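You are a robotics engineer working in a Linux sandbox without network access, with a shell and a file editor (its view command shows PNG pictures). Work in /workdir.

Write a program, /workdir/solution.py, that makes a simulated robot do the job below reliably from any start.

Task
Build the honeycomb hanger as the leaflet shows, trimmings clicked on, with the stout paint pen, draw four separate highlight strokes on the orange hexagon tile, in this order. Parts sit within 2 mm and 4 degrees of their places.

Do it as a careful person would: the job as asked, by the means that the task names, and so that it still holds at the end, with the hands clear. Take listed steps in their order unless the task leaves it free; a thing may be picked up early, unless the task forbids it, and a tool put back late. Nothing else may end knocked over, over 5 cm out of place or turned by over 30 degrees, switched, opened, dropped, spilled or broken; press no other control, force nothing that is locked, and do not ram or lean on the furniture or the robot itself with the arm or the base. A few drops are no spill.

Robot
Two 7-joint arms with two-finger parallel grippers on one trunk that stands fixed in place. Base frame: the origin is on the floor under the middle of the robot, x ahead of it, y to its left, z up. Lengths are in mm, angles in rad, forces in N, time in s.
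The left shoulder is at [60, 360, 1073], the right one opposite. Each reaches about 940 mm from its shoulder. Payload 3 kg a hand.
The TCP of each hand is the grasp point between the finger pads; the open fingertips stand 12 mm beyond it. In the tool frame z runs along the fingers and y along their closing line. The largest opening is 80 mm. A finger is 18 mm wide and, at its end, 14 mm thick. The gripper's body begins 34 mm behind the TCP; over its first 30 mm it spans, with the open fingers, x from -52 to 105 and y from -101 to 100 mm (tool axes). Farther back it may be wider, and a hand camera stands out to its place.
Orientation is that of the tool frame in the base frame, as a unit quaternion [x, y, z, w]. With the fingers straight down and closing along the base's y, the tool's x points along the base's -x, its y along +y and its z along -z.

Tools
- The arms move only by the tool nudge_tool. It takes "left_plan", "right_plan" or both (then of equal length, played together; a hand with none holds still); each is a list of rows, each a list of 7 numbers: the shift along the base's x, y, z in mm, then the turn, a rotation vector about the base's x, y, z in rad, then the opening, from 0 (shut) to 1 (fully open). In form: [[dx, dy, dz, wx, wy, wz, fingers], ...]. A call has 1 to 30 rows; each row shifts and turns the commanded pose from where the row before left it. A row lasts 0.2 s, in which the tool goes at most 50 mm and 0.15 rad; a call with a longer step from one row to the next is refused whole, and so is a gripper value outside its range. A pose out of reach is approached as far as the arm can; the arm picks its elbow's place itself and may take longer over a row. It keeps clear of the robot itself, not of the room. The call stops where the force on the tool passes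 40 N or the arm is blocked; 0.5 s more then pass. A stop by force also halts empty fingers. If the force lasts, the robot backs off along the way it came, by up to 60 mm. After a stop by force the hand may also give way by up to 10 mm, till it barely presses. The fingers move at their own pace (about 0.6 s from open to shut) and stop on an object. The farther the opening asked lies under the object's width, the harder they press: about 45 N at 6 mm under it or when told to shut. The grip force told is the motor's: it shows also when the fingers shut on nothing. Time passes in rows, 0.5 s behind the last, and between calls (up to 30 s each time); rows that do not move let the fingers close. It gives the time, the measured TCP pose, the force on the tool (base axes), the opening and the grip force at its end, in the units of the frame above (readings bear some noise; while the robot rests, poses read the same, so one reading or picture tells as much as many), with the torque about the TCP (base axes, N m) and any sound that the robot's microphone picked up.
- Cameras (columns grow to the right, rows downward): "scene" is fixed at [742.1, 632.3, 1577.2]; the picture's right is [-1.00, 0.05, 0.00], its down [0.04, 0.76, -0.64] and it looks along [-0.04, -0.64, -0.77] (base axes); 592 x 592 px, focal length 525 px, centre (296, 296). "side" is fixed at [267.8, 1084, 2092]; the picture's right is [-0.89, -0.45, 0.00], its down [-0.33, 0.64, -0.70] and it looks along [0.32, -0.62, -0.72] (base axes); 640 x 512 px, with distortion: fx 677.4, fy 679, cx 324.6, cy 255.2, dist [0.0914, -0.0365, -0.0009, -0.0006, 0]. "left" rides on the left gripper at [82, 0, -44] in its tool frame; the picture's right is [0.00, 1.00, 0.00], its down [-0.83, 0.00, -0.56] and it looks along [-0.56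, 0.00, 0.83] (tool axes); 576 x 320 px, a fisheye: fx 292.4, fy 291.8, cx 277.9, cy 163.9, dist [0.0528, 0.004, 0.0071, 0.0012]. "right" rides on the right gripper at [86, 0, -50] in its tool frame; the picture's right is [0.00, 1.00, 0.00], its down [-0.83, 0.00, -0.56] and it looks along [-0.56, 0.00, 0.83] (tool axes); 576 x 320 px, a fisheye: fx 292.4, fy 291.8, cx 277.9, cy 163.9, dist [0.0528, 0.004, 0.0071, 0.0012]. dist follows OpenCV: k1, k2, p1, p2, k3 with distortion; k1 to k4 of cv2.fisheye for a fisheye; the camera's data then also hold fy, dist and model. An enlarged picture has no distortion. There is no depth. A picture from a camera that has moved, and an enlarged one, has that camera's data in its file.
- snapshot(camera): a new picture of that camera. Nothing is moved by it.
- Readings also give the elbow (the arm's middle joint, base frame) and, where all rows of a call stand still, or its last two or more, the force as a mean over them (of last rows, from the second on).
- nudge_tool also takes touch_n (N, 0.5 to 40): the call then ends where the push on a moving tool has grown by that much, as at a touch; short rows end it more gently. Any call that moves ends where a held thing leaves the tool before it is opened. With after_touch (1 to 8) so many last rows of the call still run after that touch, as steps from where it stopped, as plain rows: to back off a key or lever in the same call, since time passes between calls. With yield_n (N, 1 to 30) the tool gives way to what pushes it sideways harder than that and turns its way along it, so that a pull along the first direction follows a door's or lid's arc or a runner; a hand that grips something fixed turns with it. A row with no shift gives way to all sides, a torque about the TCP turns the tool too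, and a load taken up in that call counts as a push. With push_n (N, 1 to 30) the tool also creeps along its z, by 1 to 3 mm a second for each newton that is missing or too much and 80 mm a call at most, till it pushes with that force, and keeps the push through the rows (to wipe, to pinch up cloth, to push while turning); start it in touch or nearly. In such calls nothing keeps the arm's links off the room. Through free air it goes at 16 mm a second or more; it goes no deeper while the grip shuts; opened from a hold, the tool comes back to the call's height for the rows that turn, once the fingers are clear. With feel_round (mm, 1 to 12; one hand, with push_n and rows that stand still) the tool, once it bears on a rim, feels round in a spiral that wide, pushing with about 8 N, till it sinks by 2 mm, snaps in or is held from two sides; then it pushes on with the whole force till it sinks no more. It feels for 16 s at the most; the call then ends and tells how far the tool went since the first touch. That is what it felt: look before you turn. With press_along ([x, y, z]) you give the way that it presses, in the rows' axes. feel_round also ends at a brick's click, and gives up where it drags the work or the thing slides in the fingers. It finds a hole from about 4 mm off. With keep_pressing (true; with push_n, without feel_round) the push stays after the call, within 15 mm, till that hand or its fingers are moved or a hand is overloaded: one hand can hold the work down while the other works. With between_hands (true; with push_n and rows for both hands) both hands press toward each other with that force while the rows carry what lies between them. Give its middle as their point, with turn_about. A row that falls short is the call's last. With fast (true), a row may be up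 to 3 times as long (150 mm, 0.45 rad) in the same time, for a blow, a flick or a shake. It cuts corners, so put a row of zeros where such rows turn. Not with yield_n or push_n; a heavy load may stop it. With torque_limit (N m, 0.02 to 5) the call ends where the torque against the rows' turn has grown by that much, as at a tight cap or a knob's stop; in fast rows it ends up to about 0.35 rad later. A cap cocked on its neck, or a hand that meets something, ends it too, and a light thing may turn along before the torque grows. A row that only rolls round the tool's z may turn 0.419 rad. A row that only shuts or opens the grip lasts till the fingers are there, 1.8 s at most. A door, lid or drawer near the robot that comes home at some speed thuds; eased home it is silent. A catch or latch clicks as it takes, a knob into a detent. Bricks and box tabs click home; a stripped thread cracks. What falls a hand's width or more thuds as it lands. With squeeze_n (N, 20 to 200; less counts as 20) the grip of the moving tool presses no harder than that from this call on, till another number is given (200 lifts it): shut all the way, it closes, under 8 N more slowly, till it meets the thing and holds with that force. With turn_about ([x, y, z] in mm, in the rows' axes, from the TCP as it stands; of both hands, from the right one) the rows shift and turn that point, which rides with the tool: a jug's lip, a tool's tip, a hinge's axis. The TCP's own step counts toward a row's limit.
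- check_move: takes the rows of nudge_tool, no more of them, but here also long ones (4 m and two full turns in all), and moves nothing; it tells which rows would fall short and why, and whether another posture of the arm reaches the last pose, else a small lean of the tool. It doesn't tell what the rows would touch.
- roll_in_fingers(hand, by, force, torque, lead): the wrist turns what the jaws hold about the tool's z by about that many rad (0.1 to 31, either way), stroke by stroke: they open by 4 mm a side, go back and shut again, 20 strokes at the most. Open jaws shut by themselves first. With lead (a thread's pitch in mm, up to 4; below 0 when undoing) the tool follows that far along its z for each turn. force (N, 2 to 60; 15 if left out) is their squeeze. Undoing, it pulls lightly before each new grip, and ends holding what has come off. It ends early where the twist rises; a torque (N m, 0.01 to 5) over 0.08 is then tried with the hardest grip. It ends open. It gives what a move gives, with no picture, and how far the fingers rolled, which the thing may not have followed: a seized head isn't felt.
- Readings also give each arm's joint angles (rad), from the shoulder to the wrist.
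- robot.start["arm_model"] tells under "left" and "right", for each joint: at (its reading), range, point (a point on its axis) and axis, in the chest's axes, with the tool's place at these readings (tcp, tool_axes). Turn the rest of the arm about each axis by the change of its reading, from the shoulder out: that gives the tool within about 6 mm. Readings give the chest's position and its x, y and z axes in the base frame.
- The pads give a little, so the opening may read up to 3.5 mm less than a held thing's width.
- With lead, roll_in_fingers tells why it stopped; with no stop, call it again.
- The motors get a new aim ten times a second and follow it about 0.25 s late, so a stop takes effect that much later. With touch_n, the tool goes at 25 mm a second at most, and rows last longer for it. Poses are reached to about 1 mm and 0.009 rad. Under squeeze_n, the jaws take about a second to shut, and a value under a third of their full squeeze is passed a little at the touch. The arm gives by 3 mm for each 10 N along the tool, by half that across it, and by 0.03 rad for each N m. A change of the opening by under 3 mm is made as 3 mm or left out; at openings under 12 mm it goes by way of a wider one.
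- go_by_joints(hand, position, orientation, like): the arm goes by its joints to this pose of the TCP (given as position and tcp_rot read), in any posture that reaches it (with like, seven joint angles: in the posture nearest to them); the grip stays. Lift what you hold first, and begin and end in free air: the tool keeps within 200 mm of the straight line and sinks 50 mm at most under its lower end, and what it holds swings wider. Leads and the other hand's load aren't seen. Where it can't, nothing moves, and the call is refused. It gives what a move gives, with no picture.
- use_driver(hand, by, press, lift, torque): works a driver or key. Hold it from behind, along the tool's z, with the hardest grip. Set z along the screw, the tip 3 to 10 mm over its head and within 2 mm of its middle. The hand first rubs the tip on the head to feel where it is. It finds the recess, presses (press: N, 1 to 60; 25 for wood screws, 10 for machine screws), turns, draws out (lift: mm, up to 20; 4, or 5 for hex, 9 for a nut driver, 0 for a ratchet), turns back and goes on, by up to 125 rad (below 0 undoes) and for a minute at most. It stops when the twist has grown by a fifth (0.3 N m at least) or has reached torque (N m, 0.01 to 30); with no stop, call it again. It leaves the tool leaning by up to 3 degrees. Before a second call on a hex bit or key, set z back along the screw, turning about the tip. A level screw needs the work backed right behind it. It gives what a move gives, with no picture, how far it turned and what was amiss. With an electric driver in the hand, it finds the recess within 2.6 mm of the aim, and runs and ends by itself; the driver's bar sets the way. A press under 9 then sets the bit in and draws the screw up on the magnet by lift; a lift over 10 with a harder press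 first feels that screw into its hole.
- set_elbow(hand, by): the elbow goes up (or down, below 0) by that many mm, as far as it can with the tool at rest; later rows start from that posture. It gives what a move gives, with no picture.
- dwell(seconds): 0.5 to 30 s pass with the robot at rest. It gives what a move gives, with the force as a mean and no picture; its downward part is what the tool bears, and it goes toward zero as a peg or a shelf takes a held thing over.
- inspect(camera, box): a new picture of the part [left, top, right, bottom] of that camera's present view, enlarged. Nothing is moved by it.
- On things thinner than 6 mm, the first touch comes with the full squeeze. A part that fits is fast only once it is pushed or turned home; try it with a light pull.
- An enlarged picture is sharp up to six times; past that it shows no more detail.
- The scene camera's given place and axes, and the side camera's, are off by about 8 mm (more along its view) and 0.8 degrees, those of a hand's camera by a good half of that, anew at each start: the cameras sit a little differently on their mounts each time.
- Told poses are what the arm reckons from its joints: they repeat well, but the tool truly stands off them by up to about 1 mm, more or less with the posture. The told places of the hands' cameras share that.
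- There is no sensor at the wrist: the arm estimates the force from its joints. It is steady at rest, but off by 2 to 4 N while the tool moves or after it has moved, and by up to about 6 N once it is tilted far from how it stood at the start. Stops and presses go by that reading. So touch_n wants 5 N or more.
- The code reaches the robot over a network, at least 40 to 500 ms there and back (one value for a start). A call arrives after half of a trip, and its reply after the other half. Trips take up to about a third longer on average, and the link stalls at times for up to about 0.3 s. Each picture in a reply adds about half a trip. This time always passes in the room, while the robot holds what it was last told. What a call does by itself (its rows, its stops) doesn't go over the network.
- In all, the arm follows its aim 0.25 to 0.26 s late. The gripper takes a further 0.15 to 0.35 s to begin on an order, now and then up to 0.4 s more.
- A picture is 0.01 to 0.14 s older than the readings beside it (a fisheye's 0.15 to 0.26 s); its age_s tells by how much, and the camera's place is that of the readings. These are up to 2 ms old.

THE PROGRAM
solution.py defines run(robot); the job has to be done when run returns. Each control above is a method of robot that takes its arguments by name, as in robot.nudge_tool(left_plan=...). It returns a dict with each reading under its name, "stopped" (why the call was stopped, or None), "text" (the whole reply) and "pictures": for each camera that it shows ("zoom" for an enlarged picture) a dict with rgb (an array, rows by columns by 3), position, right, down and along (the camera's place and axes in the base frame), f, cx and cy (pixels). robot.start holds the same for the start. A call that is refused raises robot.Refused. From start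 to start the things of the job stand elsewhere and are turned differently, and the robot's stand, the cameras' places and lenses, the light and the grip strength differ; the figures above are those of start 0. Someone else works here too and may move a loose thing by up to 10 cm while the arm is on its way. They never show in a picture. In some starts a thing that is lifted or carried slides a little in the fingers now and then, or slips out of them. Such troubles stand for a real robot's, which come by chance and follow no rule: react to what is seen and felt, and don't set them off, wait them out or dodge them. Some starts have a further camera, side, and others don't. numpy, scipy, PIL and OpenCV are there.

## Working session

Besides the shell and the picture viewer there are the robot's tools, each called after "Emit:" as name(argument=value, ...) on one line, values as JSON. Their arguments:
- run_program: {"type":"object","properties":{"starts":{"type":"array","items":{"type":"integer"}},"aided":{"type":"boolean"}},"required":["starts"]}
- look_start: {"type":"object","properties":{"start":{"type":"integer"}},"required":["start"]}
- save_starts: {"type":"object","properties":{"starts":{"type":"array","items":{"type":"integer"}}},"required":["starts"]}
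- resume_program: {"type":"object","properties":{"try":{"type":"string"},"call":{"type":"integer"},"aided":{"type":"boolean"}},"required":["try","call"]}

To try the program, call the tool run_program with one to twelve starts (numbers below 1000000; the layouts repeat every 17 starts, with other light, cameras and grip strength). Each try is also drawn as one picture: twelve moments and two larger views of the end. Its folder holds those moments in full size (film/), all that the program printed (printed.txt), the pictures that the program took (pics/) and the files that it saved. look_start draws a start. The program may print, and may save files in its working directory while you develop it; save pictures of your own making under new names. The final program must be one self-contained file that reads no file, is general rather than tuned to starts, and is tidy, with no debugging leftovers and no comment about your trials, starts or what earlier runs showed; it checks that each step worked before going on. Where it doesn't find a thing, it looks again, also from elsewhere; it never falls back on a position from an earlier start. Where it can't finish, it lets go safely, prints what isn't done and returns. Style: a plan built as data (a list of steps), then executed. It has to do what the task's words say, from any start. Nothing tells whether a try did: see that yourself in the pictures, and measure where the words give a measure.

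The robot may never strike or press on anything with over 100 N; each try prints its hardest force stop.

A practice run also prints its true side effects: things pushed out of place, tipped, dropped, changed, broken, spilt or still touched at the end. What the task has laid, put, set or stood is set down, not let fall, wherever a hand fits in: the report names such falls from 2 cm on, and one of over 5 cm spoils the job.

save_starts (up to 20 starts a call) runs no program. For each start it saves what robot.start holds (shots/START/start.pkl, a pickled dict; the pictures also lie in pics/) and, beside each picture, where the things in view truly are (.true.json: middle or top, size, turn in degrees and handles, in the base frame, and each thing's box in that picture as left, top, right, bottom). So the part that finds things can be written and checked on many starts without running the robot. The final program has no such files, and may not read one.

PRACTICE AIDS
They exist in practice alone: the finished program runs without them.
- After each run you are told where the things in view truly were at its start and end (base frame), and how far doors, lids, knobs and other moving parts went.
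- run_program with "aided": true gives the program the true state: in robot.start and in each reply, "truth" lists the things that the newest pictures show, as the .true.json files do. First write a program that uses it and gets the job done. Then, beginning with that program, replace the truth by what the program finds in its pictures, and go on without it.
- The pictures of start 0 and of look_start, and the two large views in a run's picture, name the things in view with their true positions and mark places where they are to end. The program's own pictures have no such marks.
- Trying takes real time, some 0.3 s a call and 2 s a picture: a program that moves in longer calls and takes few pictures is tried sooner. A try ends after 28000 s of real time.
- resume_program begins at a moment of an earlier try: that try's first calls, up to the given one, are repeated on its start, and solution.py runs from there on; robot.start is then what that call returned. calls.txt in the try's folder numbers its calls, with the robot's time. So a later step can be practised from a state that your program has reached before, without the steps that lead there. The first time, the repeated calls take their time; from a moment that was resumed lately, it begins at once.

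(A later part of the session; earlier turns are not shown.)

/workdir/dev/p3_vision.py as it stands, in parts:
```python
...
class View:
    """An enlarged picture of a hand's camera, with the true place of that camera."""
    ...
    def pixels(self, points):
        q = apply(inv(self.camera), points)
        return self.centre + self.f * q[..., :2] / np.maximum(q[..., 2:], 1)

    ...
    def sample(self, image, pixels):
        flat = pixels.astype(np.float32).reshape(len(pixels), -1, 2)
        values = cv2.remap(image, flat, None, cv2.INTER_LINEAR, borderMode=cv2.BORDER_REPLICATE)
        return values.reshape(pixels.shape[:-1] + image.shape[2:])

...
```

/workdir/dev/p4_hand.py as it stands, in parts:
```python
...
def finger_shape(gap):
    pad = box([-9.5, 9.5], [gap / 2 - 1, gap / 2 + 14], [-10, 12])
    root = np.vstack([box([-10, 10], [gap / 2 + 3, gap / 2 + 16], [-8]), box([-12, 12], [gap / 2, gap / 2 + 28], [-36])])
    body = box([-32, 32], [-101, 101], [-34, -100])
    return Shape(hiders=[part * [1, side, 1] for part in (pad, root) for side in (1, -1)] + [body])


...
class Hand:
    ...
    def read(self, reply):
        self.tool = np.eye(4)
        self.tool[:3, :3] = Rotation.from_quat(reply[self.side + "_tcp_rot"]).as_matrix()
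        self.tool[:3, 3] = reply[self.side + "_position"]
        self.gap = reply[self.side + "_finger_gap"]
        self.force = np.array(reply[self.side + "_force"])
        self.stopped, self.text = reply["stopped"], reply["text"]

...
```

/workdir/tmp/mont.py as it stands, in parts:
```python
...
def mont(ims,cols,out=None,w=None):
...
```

```bash
cd /workdir; ls; ls dev tmp runs; wc -l dev/*
```

```text
dev
pics
runs
shots
solution.py
start0
tmp
dev:
build.sh
dbg.py
efit.py
lib0.py
p1_geom.py
p2_things.py
p3_vision.py
p4_hand.py
x_survey.py

runs:
002_start1
003_start0
004_start0
005_start1
006_start1
007_start1
008_start17
008_start18
008_start19
008_start20
008_start21
008_start22

tmp:
a.png
b.png
cal1.pkl
fitframe.py
layouts.pkl
mont.py
parts0.py
parts1.py
parts2.py
parts3.py
reach.py
stale.py
x1.pkl
x2.pkl
    3 dev/build.sh
   13 dev/dbg.py
   75 dev/efit.py
   37 dev/lib0.py
  130 dev/p1_geom.py
  134 dev/p2_things.py
  127 dev/p3_vision.py
  153 dev/p4_hand.py
    8 dev/x_survey.py
  680 total
```

```bash
cd /workdir; cat dev/p1_geom.py dev/p2_things.py
```

```text
"""Builds the honeycomb hanger and draws four highlight strokes on its orange tile.

Lengths are in mm, angles in rad.  A pose is a 4 x 4 matrix in the base frame.
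"""
import itertools

import cv2
import numpy as np
from scipy import ndimage
from scipy.spatial import ConvexHull
from scipy.spatial.transform import Rotation

DEG = np.pi / 180


class Trouble(Exception):
    """A step did not work out; the text says why."""


# --------------------------------------------------------------------------- poses

def pose(x=0.0, y=0.0, z=0.0, yaw=0.0):
    c, s = np.cos(yaw), np.sin(yaw)
    return np.array([[c, -s, 0, x], [s, c, 0, y], [0, 0, 1, z], [0, 0, 0, 1.0]])


def twist(six):
    """The pose with this shift and rotation vector."""
    T = np.eye(4)
    T[:3, :3] = cv2.Rodrigues(np.asarray(six[3:6], float))[0]
    T[:3, 3] = six[:3]
    return T


def inv(T):
    out = np.eye(4)
    out[:3, :3] = T[:3, :3].T
    out[:3, 3] = -T[:3, :3].T @ T[:3, 3]
    return out


def apply(T, points):
    return np.asarray(points, float) @ T[:3, :3].T + T[:3, 3]


def yaw_of(T):
    return np.arctan2(T[1, 0] - T[0, 1], T[0, 0] + T[1, 1])


def lean_of(T):
    return np.arccos(np.clip(T[2, 2], -1, 1))


def wrap(angle, period=2 * np.pi):
    return (angle + period / 2) % period - period / 2


def unit(angle):
    return np.array([np.cos(angle), np.sin(angle)])


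def norm(v):
    return np.linalg.norm(v, axis=-1)


# --------------------------------------------------------------------------- shapes

def ring(radius, z, centre=(0, 0), corners=32, narrow=1.0):
    """A closed polygon at height z with a corner on the x axis."""
    a = np.linspace(0, 2 * np.pi, corners + 1)
    return np.c_[centre[0] + radius * np.cos(a), centre[1] + narrow * radius * np.sin(a), np.full(len(a), z)]


def lathe(profile, **how):
    return np.vstack([ring(radius, z, **how) for radius, z in profile])


def box(xs, ys, zs):
    return np.array(list(itertools.product(xs, ys, zs)), float)


class Solid:
    """A convex body."""

    def __init__(self, points):
        self.hull = ConvexHull(points)
        self.points = np.asarray(points, float)
        self.planes = np.unique(self.hull.equations.round(5), axis=0)

    def outline(self, eye):
        """The edges that bound it as seen from the eye, as pairs of points."""
        front = self.hull.equations @ np.r_[eye, 1] > 0
        facet, k = np.nonzero(front[:, None] & ~front[self.hull.neighbors])
        corners = self.hull.simplices
        return self.points[np.c_[corners[facet, (k + 1) % 3], corners[facet, (k + 2) % 3]]]

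    def hides(self, eye, points, grow=-0.2):
        start = self.planes @ np.r_[eye, 1] - grow
        slope = (points - eye) @ self.planes[:, :3].T
        at = -start / np.where(abs(slope) < 1e-9, 1e-9, slope)
        enter = np.where(slope < 0, at, 0).max(1)
        leave = np.where(slope >= 0, at, 1).min(1)
        return enter < leave


class Shape:
    """What a thing looks like: bodies with an outline, lines on it, and bodies that only hide."""

    def __init__(self, bodies=(), lines=(), hiders=(), step=1.0):
        self.bodies = [Solid(b) for b in bodies]
        self.solids = self.bodies + [Solid(b) for b in hiders]
        self.lines = [np.stack([line[:-1], line[1:]], 1) for line in map(np.asarray, lines)]
        self.step = step

    def hides(self, eye, points, grow=-0.2):
        return np.any([solid.hides(eye, points, grow) for solid in self.solids], axis=0)

    def edges(self, eye, sparse=1.0):
        """Points on the edges that the eye sees, and the edges' directions there."""
        pieces = np.concatenate(self.lines + [body.outline(eye) for body in self.bodies])
        span = pieces[:, 1] - pieces[:, 0]
        length = norm(span)
        end = np.cumsum(length)
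        at = np.arange(self.step / 2, end[-1], self.step * sparse)
        k = np.searchsorted(end, at)
        along = span[k] / length[k, None]
        points = pieces[k, 1] - along * (end[k] - at)[:, None]
        seen = ~self.hides(eye, points)
        return points[seen], along[seen]


# --------------------------------------------------------------------------- the kit

TILE_RADIUS, TILE_HEIGHT, TILE_WIDTH = 32.0, 14.0, 55.4
HANGING_HOLE = (0.0, 22.0)
CELLS = {"orange": (0.0, -34.0), "teal": (-58.9, 0.0), "white": (58.9, 0.0), "top": (0.0, 34.0)}
POCKETS = ("orange", "teal", "white")
LOBE_RADIUS, POCKET_RADIUS = 42.0, 32.5
FLOOR, RIM, DECK, PEG_TOP = 6.0, 12.0, 20.0, 26.0
PEGS = {"bead": (0.0, -12.0), "bee": CELLS["teal"], "sunflower": CELLS["white"], "bow": (0.0, 44.0)}
PEN_LENGTH, PEN_RADIUS, PEN_FOOT, STAND_HEIGHT = 125.0, 8.0, 9.0, 46.0


def hexagon(radius, z, centre=(0, 0)):
    return ring(radius, z, centre, corners=6)


def hexagon_discs(radius, top, centre=(0, 0)):
    corners = hexagon(radius * 0.7, 0, centre)[:6, :2]
    return [(*centre, radius * 0.866, top)] + [(*c, radius * 0.26, top) for c in corners]


def frame_shape():
    lines, hiders = [], []
    for name, centre in CELLS.items():
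        hiders.append(lathe([(LOBE_RADIUS, 1.3), (LOBE_RADIUS, RIM)], centre=centre, corners=6))
        for z in (1.3, RIM):
            corners = hexagon(LOBE_RADIUS, z, centre)
            for side in np.stack([corners[:-1], corners[1:]], 1):
                if np.sum(norm(np.array(list(CELLS.values())) - side.mean(0)[:2]) < LOBE_RADIUS) == 1:
                    lines.append(side * 0.88 + side[::-1] * 0.12)
        if name in POCKETS:
            lines.append(hexagon(POCKET_RADIUS, RIM, centre))
    bodies = [lathe([(1.95, RIM), (1.95, PEG_TOP - 1.2), (1.2, PEG_TOP)], centre=peg, corners=16)
              for peg in PEGS.values()]
    boss = lathe([(9, RIM), (9, DECK + 1.3)], centre=PEGS["bow"])
    return Shape(bodies + [boss], lines + [ring(9, DECK + 1.3, PEGS["bow"])], hiders, step=2.0)


def tile_shape(hole):
    body = lathe([(TILE_RADIUS, 1.6), (TILE_RADIUS, TILE_HEIGHT)], corners=6)
    return Shape([body], [hexagon(TILE_RADIUS, TILE_HEIGHT)] + 3 * [ring(2.5, TILE_HEIGHT, hole)], step=1.3)


def bead_shape():
    return Shape([lathe([(7.5, 0), (7.5, 10.5), (4.2, 14)])], [ring(7.5, 10.5)], step=0.5)


def sunflower_shape():
    radius = np.tile([14.2, 15.7, 16.9, 18, 18.9, 18, 16.9, 15.7], 11)[:81]
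    angle = (np.arange(81) / 8 - 0.5) * np.pi / 5
    petals = np.c_[radius * np.cos(angle), radius * np.sin(angle), np.full(81, 3.3)]
    return Shape([lathe([(7.45, 3.3), (7.45, 12.7), (5, 15)])], [petals], step=0.8)


def bee_shape():
    length, width, waist, dome = 15.9, 8.35, 9.1, 4.8
    back = [(length * np.cos(a), waist + dome * np.sin(a)) for a in np.linspace(0, 1.45, 6)]
    arc = np.linspace(0, np.pi, 13)
    stripes = []
    for x in (-11.5, -7.4, -3.85, 3.85, 7.15, 10.5):
        size = np.sqrt(1 - (x / length) ** 2)
        stripes.append(np.c_[np.full(15, x), np.r_[1, np.cos(arc), -1] * width * size,
                             np.r_[0.5, waist + dome * size * np.sin(arc), 0.5]])
    wing = apply(pose(-1, 4.8, 0, -0.49), lathe([(7.5, 13.3), (7.5, 14.6)], narrow=0.48, corners=24))
    return Shape([lathe([(length, 0)] + back, narrow=width / length), wing, wing * [1, -1, 1]], stripes, step=0.8)


def bow_shape():
    knot = lathe([(7.5, 0), (7.9, 10), (6.4, 14), (5, 16)])
    x, z = np.array([9, 13.5, 18, 22, 26]), np.array([11.7, 13.7, 14.8, 15.2, 14.7])
    checks = [np.c_[x, np.full(5, y), z] for y in (-5, 0, 5)] + [[(18, 0, z[2]), (18, 5, z[2])]]
    tail = [(2.3, -10, 2.5), (15.5, -35, 2.5), (18, -28, 2.5), (26, -28, 2.5), (14, -14, 2.5)]
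    loop = np.vstack([box([at], [-half, half], [17.5 - top, top - 0.3])
                      for at, half, top in zip([6, *x, 28.7], [3, 6, 9, 10.5, 11.5, 12, 12], [9.5, *z, 10.5])])
    both = [np.array([side, 1, 1]) for side in (1, -1)]
    return Shape([knot], [np.array(line) * side for line in checks + [tail] for side in both],
                 [loop * side for side in both], step=0.9)


def pen_shape():
    barrel = lathe([(1.5, 0), (3, 8), (7.5, 22), (7.5, 105)])
    cap = lathe([(PEN_RADIUS, 105), (PEN_RADIUS, PEN_LENGTH)])
    return Shape([barrel, cap], [ring(PEN_RADIUS, 105), ring(7.5, 45)], step=1.5)


def stand_shape():
    corner = [(23 + 6 * np.cos(a), 23 + 6 * np.sin(a), 0) for a in np.linspace(0, np.pi / 2, 5)]
    rim = np.vstack([apply(pose(yaw=k * np.pi / 2), corner) for k in range(4)] + [corner[:1]])
    top = rim + [0, 0, STAND_HEIGHT]
    return Shape([np.vstack([rim, top])], [top, ring(9, STAND_HEIGHT)], step=2.0)


class Kind:
    """A thing of the kit.

    discs: (x, y, radius, top) of upright cylinders that it fills.  period: the turn after which it
    looks the same.  grips: (heading of the hand, width, height of the fingertips) to hold it by.
    """

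    def __init__(self, shape, discs, period, grips=()):
        self.shape, self.period, self.grips = shape, period, list(grips)
        self.discs = np.array(discs, float)
        self.radius = max(norm(self.discs[:, :2]) + self.discs[:, 2])
        self.height = self.discs[:, 3].max()
        self.rim = np.vstack([ring(r, 0, (x, y), corners=max(6, int(r / 1.5))) for x, y, r, _ in self.discs])


def grips(step, width, tips, first=0):
    return [(heading * DEG, width, tips) for heading in range(first, first + 360, step)]


def tile_kind(hole, period):
    return Kind(tile_shape(hole), hexagon_discs(TILE_RADIUS, TILE_HEIGHT), period, grips(60, TILE_WIDTH, 7.0))


KINDS = {
    "frame": Kind(frame_shape(), sum((hexagon_discs(LOBE_RADIUS, RIM, c) for c in CELLS.values()), [])
                  + [(*peg, 2, PEG_TOP) for peg in PEGS.values()] + [(*PEGS["bow"], 9, DECK), (0, 88, 22, 9)],
                  360 * DEG),
    "orange": tile_kind(HANGING_HOLE, 360 * DEG),
    "white": tile_kind((0, 0), 60 * DEG),
    "teal": tile_kind((0, 0), 60 * DEG),
    "bead": Kind(bead_shape(), [(0, 0, 7.5, 14)], 6 * DEG, grips(12, 15, 2.0)),
    "sunflower": Kind(sunflower_shape(), [(0, 0, 19, 3.3), (0, 0, 7.5, 15)], 36 * DEG, grips(12, 15, 4.5)),
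    "bee": Kind(bee_shape(), [(0, 0, 9.5, 15), (-8, 0, 8, 14), (8, 0, 8, 14)], 360 * DEG, grips(180, 17, 2.0)),
    "bow": Kind(bow_shape(), [(0, 0, 8, 16)] + [(s * x, y, r, top) for s in (1, -1) for x, y, r, top in
                                                [(18, 0, 12, 16), (24, 7, 6, 16), (24, -7, 6, 16),
                                                 (10, -17, 7, 4), (18, -27, 9, 4)]],
                360 * DEG, grips(180, 16, 5.0)),
    "stand": Kind(stand_shape(), [(x, y, 15, STAND_HEIGHT) for x in (-16, 0, 16) for y in (-16, 0, 16)], 90 * DEG),
    "pen": Kind(pen_shape(), [(0, 0, PEN_RADIUS + 2, PEN_LENGTH)], 6 * DEG, grips(15, 16, 92.0)),
}
```

```bash
cd /workdir; cat dev/p3_vision.py dev/p4_hand.py dev/dbg.py dev/x_survey.py dev/build.sh tmp/mont.py
```

```text
# --------------------------------------------------------------------------- seeing

class View:
    """An enlarged picture of a hand's camera, with the true place of that camera."""

    def __init__(self, picture, told, correction, hiders=()):
        self.rgb = picture["rgb"]
        self.f, self.centre = picture["f"], np.array([picture["cx"], picture["cy"]]) - 0.5
        self.size = np.array(self.rgb.shape[1::-1])
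        self.told, self.camera = told, told @ correction
        self.hiders = list(hiders)
        self.tone = cv2.GaussianBlur(np.log(self.rgb.astype(np.float32) + 30), (0, 0), 0.9)

    def pixels(self, points):
        q = apply(inv(self.camera), points)
        return self.centre + self.f * q[..., :2] / np.maximum(q[..., 2:], 1)

    def on_plane(self, pixels, z):
        rays = np.append((pixels - self.centre) / self.f, np.ones_like(pixels[..., :1]), -1) @ self.camera[:3, :3].T
        return self.camera[:3, 3] + rays * (z - self.camera[2, 3]) / rays[..., 2:]

    def sample(self, image, pixels):
        flat = pixels.astype(np.float32).reshape(len(pixels), -1, 2)
        values = cv2.remap(image, flat, None, cv2.INTER_LINEAR, borderMode=cv2.BORDER_REPLICATE)
        return values.reshape(pixels.shape[:-1] + image.shape[2:])

    def shows(self, points, others=()):
        """Which points lie in the picture, hidden neither by the fingers nor by the other things."""
        at = self.pixels(points)
        seen = np.all((at > 4) & (at < self.size - 5), axis=-1)
        for shape, T in self.hiders + list(others):
            back = inv(T)
            seen &= ~shape.hides(apply(back, self.camera[:3, 3]), apply(back, points), grow=0.3)
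        return seen

    def edges(self, shape, T, others=(), sparse=1.0):
        """Per visible edge point: its pixel, the normal there, how a twist of T moves it, and mm per pixel."""
        C = inv(self.camera) @ T
        points, along = shape.edges(inv(C)[:3, 3], sparse)
        seen = self.shows(apply(T, points), others) if len(points) else np.zeros(0, bool)
        points, along = points[seen], along[seen]
        q = apply(C, points)
        slope = np.zeros((len(q), 2, 3))
        slope[:, 0, 0] = slope[:, 1, 1] = 1
        slope[:, :, 2] = -q[:, :2] / q[:, 2:]
        slope = slope @ C[:3, :3] * (self.f / q[:, 2])[:, None, None]
        tangent = np.einsum("nij,nj->ni", slope, along)
        normal = tangent[:, ::-1] * [1, -1] / np.maximum(norm(tangent), 1e-9)[:, None]
        motion = np.concatenate([slope, np.cross(points[:, None], slope)], axis=2)
        return self.centre + self.f * q[:, :2] / q[:, 2:], normal, motion, q[:, 2] / self.f

    def nearest_edges(self, pixels, normal, reach):
        """How far along each normal the picture's edge lies (pixels), and whether there is one."""
        steps = np.arange(-reach - 2, reach + 3)
        tangent = normal[:, ::-1] * [1, -1]
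        strip = self.sample(self.tone, pixels[:, None, None] + steps[:, None, None] * normal[:, None, None]
                            + np.arange(-2, 3)[:, None] * tangent[:, None, None])
        across = norm((strip[:, 2:] - strip[:, :-2]).mean(2)) / 2
        lengthwise = norm(strip[:, 1:-1, -1] - strip[:, 1:-1, 0]) / 4
        before, here, after = across[:, :-2], across[:, 1:-1], across[:, 2:]
        peak = (here >= before) & (here > after) & (here > 0.014) & (here > 1.5 * lengthwise[:, 1:-1])
        best = np.argmax(peak * np.sqrt(here) * np.exp(-0.8 * (steps[2:-2] / reach) ** 2), axis=1)
        k = np.arange(len(best)), best
        fraction = 0.5 * (before[k] - after[k]) / np.minimum(before[k] - 2 * here[k] + after[k], -1e-9)
        return steps[2:-2][best] + np.clip(fraction, -1, 1), peak[k]

    def directions(self, blur):
        """The direction of the picture's edges as cosine and sine of twice their normal's angle."""
        gx, gy = (cv2.Sobel(self.tone, cv2.CV_32F, *order, scale=1 / 8) for order in ((1, 0), (0, 1)))
        xx, yy, xy = (gx * gx).sum(2), (gy * gy).sum(2), (gx * gy).sum(2)
        return cv2.GaussianBlur(np.dstack([xx - yy, 2 * xy]) / (xx + yy + 0.035 ** 2)[..., None], (0, 0), blur)


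class Sighting:
    """A fitted pose, the share of the edges that agree with it, and how many were in view."""

    def __init__(self, T, quality=0.0, count=0):
        self.pose, self.quality, self.count = T, quality, count


def refine(view, shape, T, expected, doubt, others=(), reaches=(2.5, 1.5, 1.0, 0.6, 0.4)):
    """Pulls a shape onto the picture's edges; doubt tells how far it may stand from the expected pose."""
    for reach in reaches:
        pixels, normal, motion, scale = view.edges(shape, T, others)
        if len(pixels) < 15:
            return Sighting(T)
        offset, found = view.nearest_edges(pixels, normal, max(2, int(reach / scale.mean())))
        offset, slope = offset * scale, np.einsum("ni,nij->nj", normal, motion) * scale[:, None]
        away = inv(expected) @ T
        away = np.r_[away[:3, 3], Rotation.from_matrix(away[:3, :3]).as_rotvec()]
        stiff, step = 1 / np.square(doubt), np.zeros(6)
        for _ in range(6):
            loose = max(0.3 * reach, 0.5 * scale.mean())
            weight = found / (1 + ((offset - slope @ step) / loose) ** 2) * min(1, 60 / len(pixels)) / loose ** 2
            step = np.linalg.solve(slope.T @ (slope * weight[:, None]) + np.diag(stiff),
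                                   slope.T @ (weight * offset) - stiff * away)
        T = T @ twist(step)
    agree = found & (abs(offset - slope @ step) < np.maximum(0.35, 1.1 * scale))
    return Sighting(T, agree.mean(), len(agree))


def locate(view, shape, guess, doubt, shift=(3, 3, 0), turn=0.0, others=(), tries=3):
    """The best fit of a shape within that shift (along its own axes) and turn of the guess."""
    pixels, _, _, scale = view.edges(shape, guess, others)
    if len(pixels) < 15:
        return Sighting(guess)
    size = norm(pixels - pixels.mean(0)).mean() * scale.mean()
    grain = max(1.0, 2 * scale.mean(), max(shift) / 12)
    field = view.directions(0.5 * grain / scale.mean())
    shifts = box(*(np.linspace(-s, s, 2 * round(s / g) + 1) for s, g in zip(shift, (grain, grain, 2 * grain))))
    starts = []
    for yaw in np.linspace(-turn, turn, 2 * round(turn * size / grain) + 1):
        spin = pose(yaw=yaw)
        at, normal, motion, _ = view.edges(shape, guess @ spin, others, sparse=max(1, len(pixels) / 130))
        if len(at) < 8:
            continue
        wanted = np.c_[normal[:, 0] ** 2 - normal[:, 1] ** 2, 2 * normal[:, 0] * normal[:, 1]]
        moved = at[:, None] + (shifts @ spin[:3, :3]) @ motion[:, :, :3].transpose(0, 2, 1)
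        score = np.einsum("nsk,nk->s", view.sample(field, moved), wanted) / len(at)
        starts.append((score.max(), guess @ pose(*shifts[score.argmax()], yaw)))
    peaks = [s for k, s in enumerate(starts) if s[0] >= max(n[0] for n in starts[max(0, k - 2):k + 3])]
    reaches = grain * np.array([1.5, 1.2, 0.8, 0.6, 0.4])
    sightings = [refine(view, shape, T, T, doubt, others, reaches)
                 for _, T in sorted(peaks, key=lambda s: -s[0])[:tries]]
    return max(sightings, key=lambda s: s.quality, default=Sighting(guess))


# --------------------------------------------------------------------------- the hands

FINGERTIP, FULL_GAP = 12.0, 80.0
FINGERS_DOWN = np.diag([-1.0, 1, -1, 1])


def tool_pose(stance):
    """A stance is (x, y, z, heading, tilt): the hand's camera faces along the heading, the fingers
    close across it, and a positive tilt points them that way."""
    return pose(*stance[:4]) @ twist([0, 0, 0, 0, -stance[4], 0]) @ FINGERS_DOWN


def stance_of(T):
    heading = np.arctan2(-T[0, 1], T[1, 1])
    return np.r_[T[:3, 3], heading, np.arctan2(T[:2, 2] @ unit(heading), -T[2, 2])]


def raised(stance, by):
    return stance + [0, 0, by, 0, 0]


def finger_shape(gap):
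    pad = box([-9.5, 9.5], [gap / 2 - 1, gap / 2 + 14], [-10, 12])
    root = np.vstack([box([-10, 10], [gap / 2 + 3, gap / 2 + 16], [-8]), box([-12, 12], [gap / 2, gap / 2 + 28], [-36])])
    body = box([-32, 32], [-101, 101], [-34, -100])
    return Shape(hiders=[part * [1, side, 1] for part in (pad, root) for side in (1, -1)] + [body])


def camera_pose(picture):
    T = np.eye(4)
    T[:3, :3] = Rotation.from_matrix(np.c_[picture["right"], picture["down"], picture["along"]]).as_matrix()
    T[:3, 3] = picture["position"]
    return T


class Hand:
    """One arm with its gripper and camera.  It keeps track of the pose that it was last told."""

    def __init__(self, robot, side):
        self.robot, self.side = robot, side
        self.sign = 1 if side == "left" else -1
        start = robot.start
        self.shoulder = np.add(start["chest position"], start["arm_model"][side]["point"][0] @ np.array(start["chest axes"]))
        self.read(start)
        self.aim = self.tool
        self.stance = self.wound(stance_of(self.tool))
        self.opening = min(1.0, self.gap / FULL_GAP + 0.01)
        self.lens = start["pictures"][side]
        self.mount = inv(self.tool) @ camera_pose(self.lens)
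        self.correction = np.eye(4)
        self.settled = True

    def read(self, reply):
        self.tool = np.eye(4)
        self.tool[:3, :3] = Rotation.from_quat(reply[self.side + "_tcp_rot"]).as_matrix()
        self.tool[:3, 3] = reply[self.side + "_position"]
        self.gap = reply[self.side + "_finger_gap"]
        self.force = np.array(reply[self.side + "_force"])
        self.stopped, self.text = reply["stopped"], reply["text"]

    # ----- reach

    def bearing(self, point):
        return np.arctan2(point[1] - self.shoulder[1], point[0] - self.shoulder[0])

    def wrist_turn(self, stance):
        """How far the last joint stands from the middle of its range."""
        return wrap(stance[3] - self.bearing(stance) + self.sign * 45 * DEG)

    def wound(self, stance):
        """The same stance, its heading counted the way the wrist can turn."""
        return np.r_[stance[:3], self.bearing(stance) - self.sign * 45 * DEG + self.wrist_turn(stance), stance[4]]

    def stretch(self, stance):
        """The distance from the shoulder to the wrist; the straight arm has 719."""
        axis = np.r_[np.sin(stance[4]) * unit(stance[3]), -np.cos(stance[4])]
        flange = stance[:3] - 207 * axis - self.shoulder
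        along = flange @ axis
        return np.hypot(along, norm(flange - along * axis) - 88)

    def rows(self, stances, step, turn):
        rows, last, before = [], self.aim, self.stance
        for goal in stances:
            count = int(max(norm(goal[:3] - before[:3]) / step, norm(goal[3:] - before[3:]) / turn)) + 1
            for share in np.arange(1, count + 1) / count:
                T = tool_pose(before + share * (goal - before))
                rows.append([*(T[:3, 3] - last[:3, 3]), *Rotation.from_matrix((T @ inv(last))[:3, :3]).as_rotvec()])
                last = T
            before = goal
        return [[*map(float, row), self.opening] for row in rows]

    def can_follow(self, stances):
        rows = self.rows([self.wound(s) for s in stances], 300, 0.8)
        return "every row is in reach" in self.robot.check_move(**{self.side + "_plan": rows[:30]})["text"]

    # ----- moving

    def play(self, rows, **how):
        self.read(self.robot.nudge_tool(**{self.side + "_plan": rows}, **how))

    def move(self, *stances, gap=None, step=40.0, rest=0, **how):
        """Goes through the stances.  Tells whether it got to the last one without a stop."""
        stances = [self.wound(s) for s in stances]
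        if gap is not None:
            self.opening = float(np.clip(gap / FULL_GAP, 0, 1))
        rows = self.rows(stances, step, 0.13) + rest * [[0, 0, 0, 0, 0, 0, self.opening]]
        for k in range(0, len(rows), 30):
            self.play(rows[k:k + 30], **how)
            if self.stopped:
                break
        self.stance, self.aim = stances[-1], tool_pose(stances[-1])
        self.settled = rest >= 3 and not self.stopped
        miss = inv(self.aim) @ self.tool
        arrived = not self.stopped and norm(miss[:3, 3]) < 4 and np.trace(miss) > 4 - 0.03 ** 2
        if not arrived:
            self.aim, self.stance = self.tool, self.wound(stance_of(self.tool))
        return arrived

    def rest(self, rows=3, **how):
        self.play(rows * [[0, 0, 0, 0, 0, 0, self.opening]], **how)
        self.settled = True

    def grip(self, gap, **how):
        self.opening = float(np.clip(gap / FULL_GAP, 0, 1))
        self.rest(5, **how)

    # ----- looking

    def fisheye_pixels(self, points):
        q = apply(inv(self.tool @ self.mount @ self.correction), points)
        angle = np.arctan2(norm(q[:, :2]), q[:, 2])
        bent = angle * (1 + sum(k * angle ** (2 * n + 2) for n, k in enumerate(self.lens["dist"])))
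        return [self.lens["cx"], self.lens["cy"]] + self.lens["f"] * q[:, :2] * (bent / (norm(q[:, :2]) + 1e-9))[:, None]

    def look(self, points=None):
        """A picture that just holds these points, or a wide one."""
        if not self.settled:
            self.rest()
        size = np.array(self.lens["rgb"].shape[1::-1])
        middle, half = size / 2, np.array([200.0, 160.0])
        if points is not None:
            at = self.fisheye_pixels(np.asarray(points))
            middle = np.clip((at.min(0) + at.max(0)) / 2, 20, size - 20)
            half = np.clip(np.max(at.max(0) - at.min(0)) / 2, 40, 200) * np.ones(2)
            half[1] = min(half[1], middle[1], size[1] - middle[1])
        corners = np.r_[np.maximum(middle - half, 0), np.minimum(middle + half, size)]
        picture = self.robot.inspect(camera=self.side, box=[int(c) for c in corners])["pictures"]["zoom"]
        told = camera_pose(picture)
        view = View(picture, told, self.correction, [(finger_shape(self.gap), told @ inv(self.mount))])
        view.tool = told @ inv(self.mount)
        return view


import pickle as _pk
_LOG = []
_look = Hand.look
def _logged_look(self, *a, **k):
    v = _look(self, *a, **k)
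    import sys
    _LOG.append(dict(hand=self.side, rgb=v.rgb, f=v.f, centre=v.centre, told=v.told, correction=self.correction.copy(), gap=self.gap,
                     tool=v.tool, mount=self.mount, tag=sys._getframe(1).f_code.co_name + ':' + str(getattr(self, 'tag', ''))))
    return v
Hand.look = _logged_look
def _save():
    _pk.dump(_LOG, open('log.pkl', 'wb'))
def run(robot):
    H=[Hand(robot,s) for s in ('left','right')]
    for h in H: h.move(np.array([450,h.sign*450,1050,0,0]),gap=80)
    for h in H:
        for y in (430,150):
            h.move(np.array([690,h.sign*y,1040,0,0]),rest=3); h.look()
        h.move(np.array([450,h.sign*450,1050,0,0]),gap=80)
    _save()
#!/bin/bash
# usage: build.sh [extra files]
cd /workdir; cat dev/p[0-9]_*.py "$@" > solution.py; python3 -c "import time;t=time.time();import solution;print('built',time.time()-t)"
import sys,cv2,numpy as np
def mont(ims,cols,out=None,w=None):
    if w: ims=[cv2.resize(i,(w,int(i.shape[0]*w/i.shape[1])),interpolation=cv2.INTER_AREA if w<i.shape[1] else cv2.INTER_CUBIC) for i in ims]
    H=max(i.shape[0] for i in ims);W=max(i.shape[1] for i in ims)
    rows=(len(ims)+cols-1)//cols
    M=np.zeros((rows*H,cols*W,3),np.uint8)
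    for k,i in enumerate(ims):
        M[k//cols*H:k//cols*H+i.shape[0],k%cols*W:k%cols*W+i.shape[1]]=i
    if out: cv2.imwrite(out,M)
    return M
if __name__=='__main__':
    out,cols,w=sys.argv[1],int(sys.argv[2]),int(sys.argv[3])
    ims=[]
    for f in sys.argv[4:]:
        i=cv2.imread(f); 
        if w: i=cv2.resize(i,(w,int(i.shape[0]*w/i.shape[1])),interpolation=cv2.INTER_AREA if w<i.shape[1] else cv2.INTER_CUBIC)
        cv2.putText(i,'/'.join(f.split('/')[-3:]).replace('/pics','').replace('.png',''),(3,14),0,0.45,(0,255,255),1); ims.append(i)
    mont(ims,cols,out)
```

```bash
cd /workdir; cat > tmp/v1.py <<'E'
import pickle,sys,cv2,numpy as np
sys.path.insert(0,'tmp'); from mont import mont
ims=[]
for s in (17,18,19):
    L=pickle.load(open(f'runs/008_start{s}/log.pkl','rb'))
    for k in (0,1,3,2): ims.append(L[k]['rgb'][...,::-1].copy())
mont(ims,4,'tmp/a.png',400)
print(L[0]['f'],L[0]['centre'],L[0]['rgb'].shape)
E
python3 tmp/v1.py; ls runs/008_start17 runs/008_start17/*|head -50
```

```text
327.9 [268.  294.2] (576, 576, 3)
runs/008_start17/calls.txt
runs/008_start17/film.png
runs/008_start17/log.pkl
runs/008_start17/printed.txt
runs/008_start17/solution.py

runs/008_start17:
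calls.txt
film
film.png
log.pkl
pics
printed.txt
solution.py

runs/008_start17/film:
00_0s.png
01_0s.png
02_6s.png
03_6s.png
04_6s.png
05_12s.png
06_12s.png
07_18s.png
08_18s.png
09_18s.png
10_21s.png
11_21s.png

runs/008_start17/pics:
000_left.json
000_left.png
000_right.json
000_right.png
000_scene.json
000_scene.png
000_side.json
000_side.png
005_zoom.json
005_zoom.png
007_zoom.json
007_zoom.png
011_zoom.json
011_zoom.png
014_zoom.json
014_zoom.png
```

View /workdir/tmp/a.png

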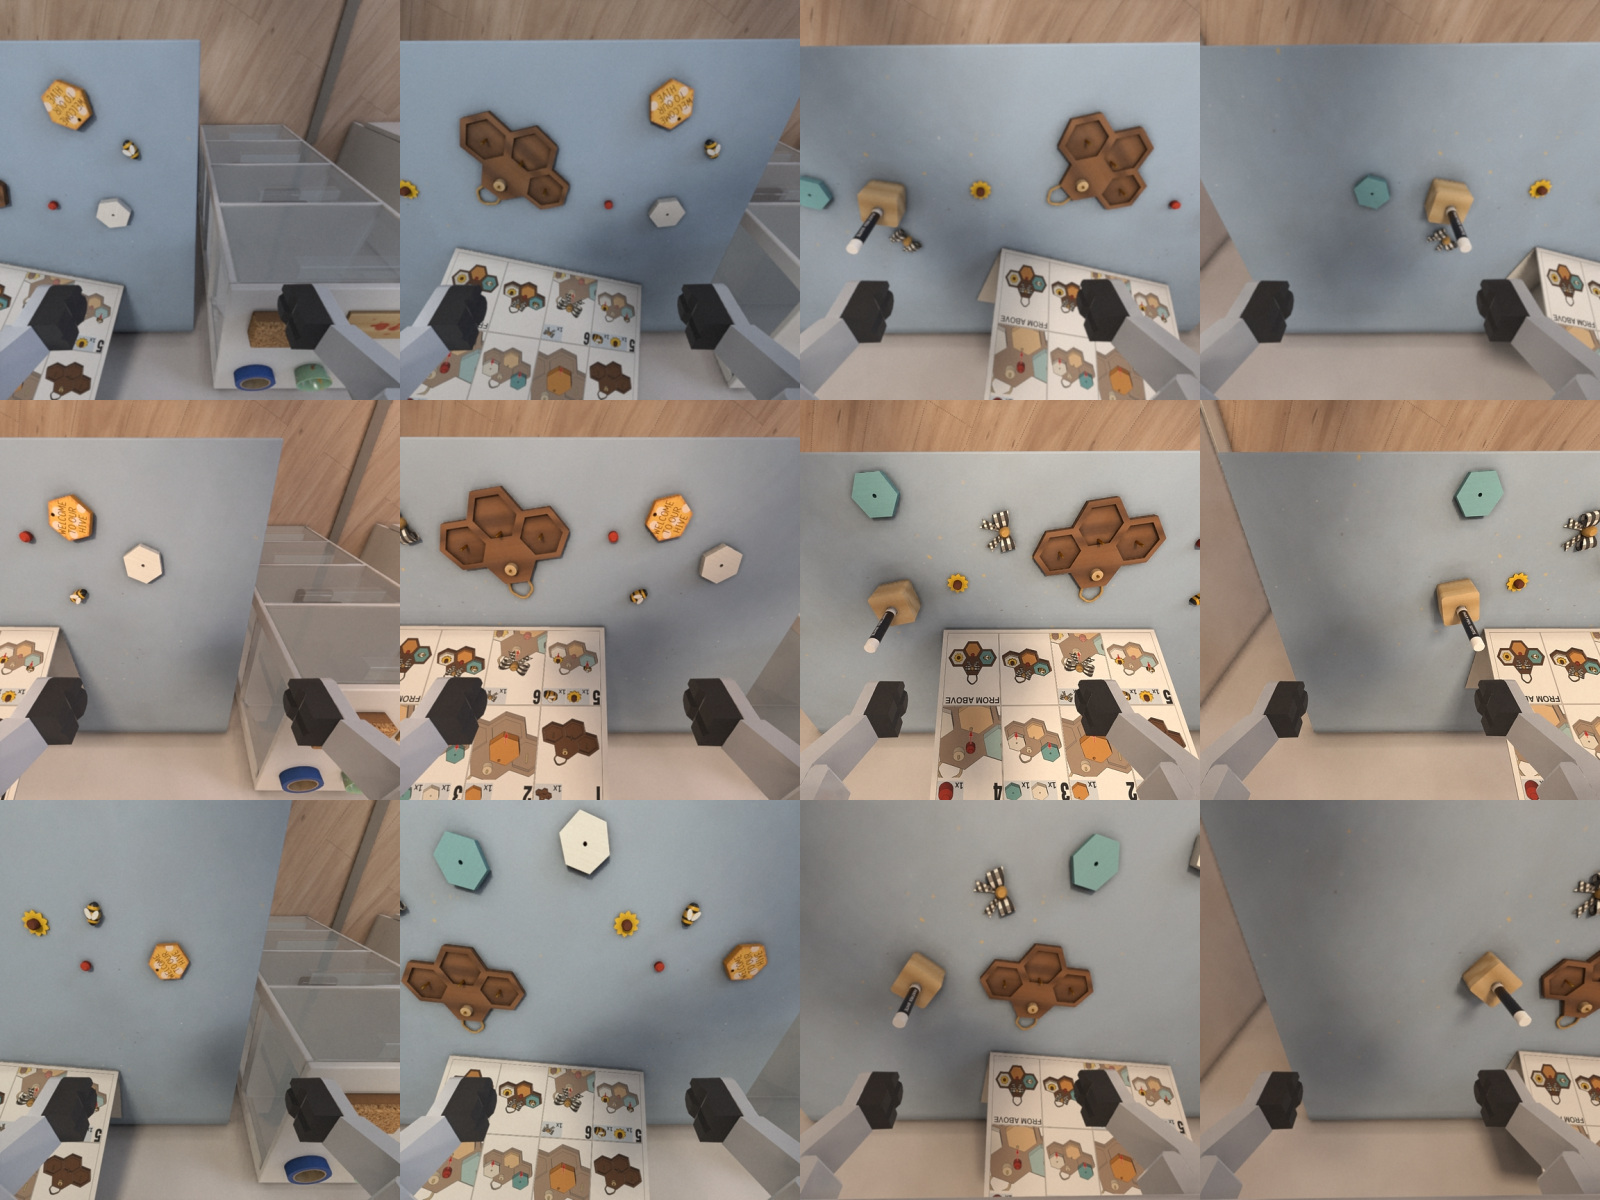

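```bash
cd /workdir; cat > tmp/common.py <<'E'
import pickle,sys,cv2,numpy as np,glob,os
sys.path.insert(0,'/workdir/tmp'); sys.path.insert(0,'/workdir')
from mont import mont
src=''.join(open(f).read() for f in sorted(glob.glob('/workdir/dev/p[0-9]_*.py')))
exec(compile(src,'src','exec'),globals())
def mkview(e,corr=None):
    v=View(dict(rgb=e['rgb'],f=e['f'],cx=e['centre'][0]+.5,cy=e['centre'][1]+.5),e['told'],e['correction'] if corr is None else corr,[(finger_shape(e['gap']),e['tool'])])
    v.tool=e['tool']; v.mount=e['mount']; v.hand=e['hand']; v.tag=e['tag']; v.gap=e['gap']
    return v
def load(run): return pickle.load(open(f'/workdir/runs/{run}/log.pkl','rb'))
LAY=pickle.load(open('/workdir/tmp/layouts.pkl','rb'))
E
cat > tmp/v2.py <<'E'
from common import *
print(type(LAY)); 
print(LAY[2])
ims=[]
for s in (17,18,19,20,21,22):
    L=load(f'008_start{s}')
    X,Y=np.meshgrid(np.arange(1100,420,-2.),np.arange(700,-700,-2.),indexing='ij')
    P=np.dstack([X,Y,X*0+748])
    M=np.zeros(X.shape+(3,),np.uint8); best=np.full(X.shape,1e9)
    for e in L:
        v=mkview(e); px=v.pixels(P); ok=np.all((px>0)&(px<575),-1)
        d=np.where(ok,abs(Y-v.camera[1,3]),2e9)
        im=v.sample(v.rgb,px); m=d<best; M[m]=im[m]; best[m]=d[m]
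    for x in (500,600,700,800,900,1000): cv2.line(M,(0,(1100-x)//2),(15,(1100-x)//2),(255,255,0))
    ims.append(M[...,::-1].copy())
mont(ims,2,'tmp/a.png')
E
python3 tmp/v2.py; cat runs/008_start19/printed.txt
```

```text
<class 'dict'>
{'honeycomb frame': {'name': 'honeycomb frame', 'centre': [819.0, -60.0, 753.0], 'size': [202.0, 179.0, 26.0], 'yaw': -97.0, 'tilt': 0, 'foot_top_z': [740.0, 766.0], 'box': [75, 216, 179, 271]}, 'teal hexagon tile': {'name': 'teal hexagon tile', 'centre': [620.0, -8.0, 747.0], 'size': [64.0, 55.0, 14.0], 'yaw': -45.0, 'tilt': 0, 'foot_top_z': [740.0, 754.0], 'box': [94, 147, 138, 188]}, 'orange hexagon tile': {'name': 'orange hexagon tile', 'centre': [753.0, 401.0, 747.0], 'size': [64.0, 55.0, 14.0], 'yaw': -147.0, 'tilt': 0, 'foot_top_z': [740.0, 754.0], 'box': [371, 220, 411, 249]}, 'white hexagon tile': {'name': 'white hexagon tile', 'centre': [601.0, 146.0, 747.0], 'size': [64.0, 55.0, 14.0], 'yaw': -109.0, 'tilt': 0, 'foot_top_z': [740.0, 754.0], 'box': [195, 132, 245, 179]}, 'red bead': {'name': 'red bead', 'centre': [762.0, 266.0, 747.0], 'size': [15.0, 15.0, 14.0], 'yaw': -141.0, 'tilt': 0, 'foot_top_z': [740.0, 754.0], 'box': [303, 235, 314, 247]}, 'small sunflower': {'name': 'small sunflower', 'centre': [697.0, 207.0, 747.0], 'size': [38.0, 36.0, 15.0], 'yaw': -112.0, 'tilt': 0, 'foot_top_z': [740.0, 755.0], 'box': [258, 199, 283, 219]}, 'gingham bow': {'name': 'gingham bow', 'centre': [658.0, -138.0, 748.0], 'size': [58.0, 47.0, 16.0], 'yaw': 22.0, 'tilt': 0, 'foot_top_z': [740.0, 756.0], 'box': [42, 168, 76, 202]}, 'resin bee': {'name': 'resin bee', 'centre': [682.0, 296.0, 747.0], 'size': [32.0, 19.0, 15.0], 'yaw': -14.0, 'tilt': 0, 'foot_top_z': [740.0, 755.0], 'box': [325, 192, 342, 214]}, 'stout paint pen': {'name': 'stout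 paint pen', 'centre': [781.0, -257.0, 811.0], 'size': [16.0, 16.0, 125.0], 'yaw': -129.0, 'tilt': 0, 'foot_top_z': [749.0, 874.0], 'box': [-6, 240, 39, 296]}, 'pen stand': {'name': 'pen stand', 'centre': [780.0, -257.0, 763.0], 'size': [58.0, 58.0, 46.0], 'yaw': -129.0, 'tilt': 0, 'foot_top_z': [740.0, 786.0], 'box': [13, 215, 58, 265]}}
```

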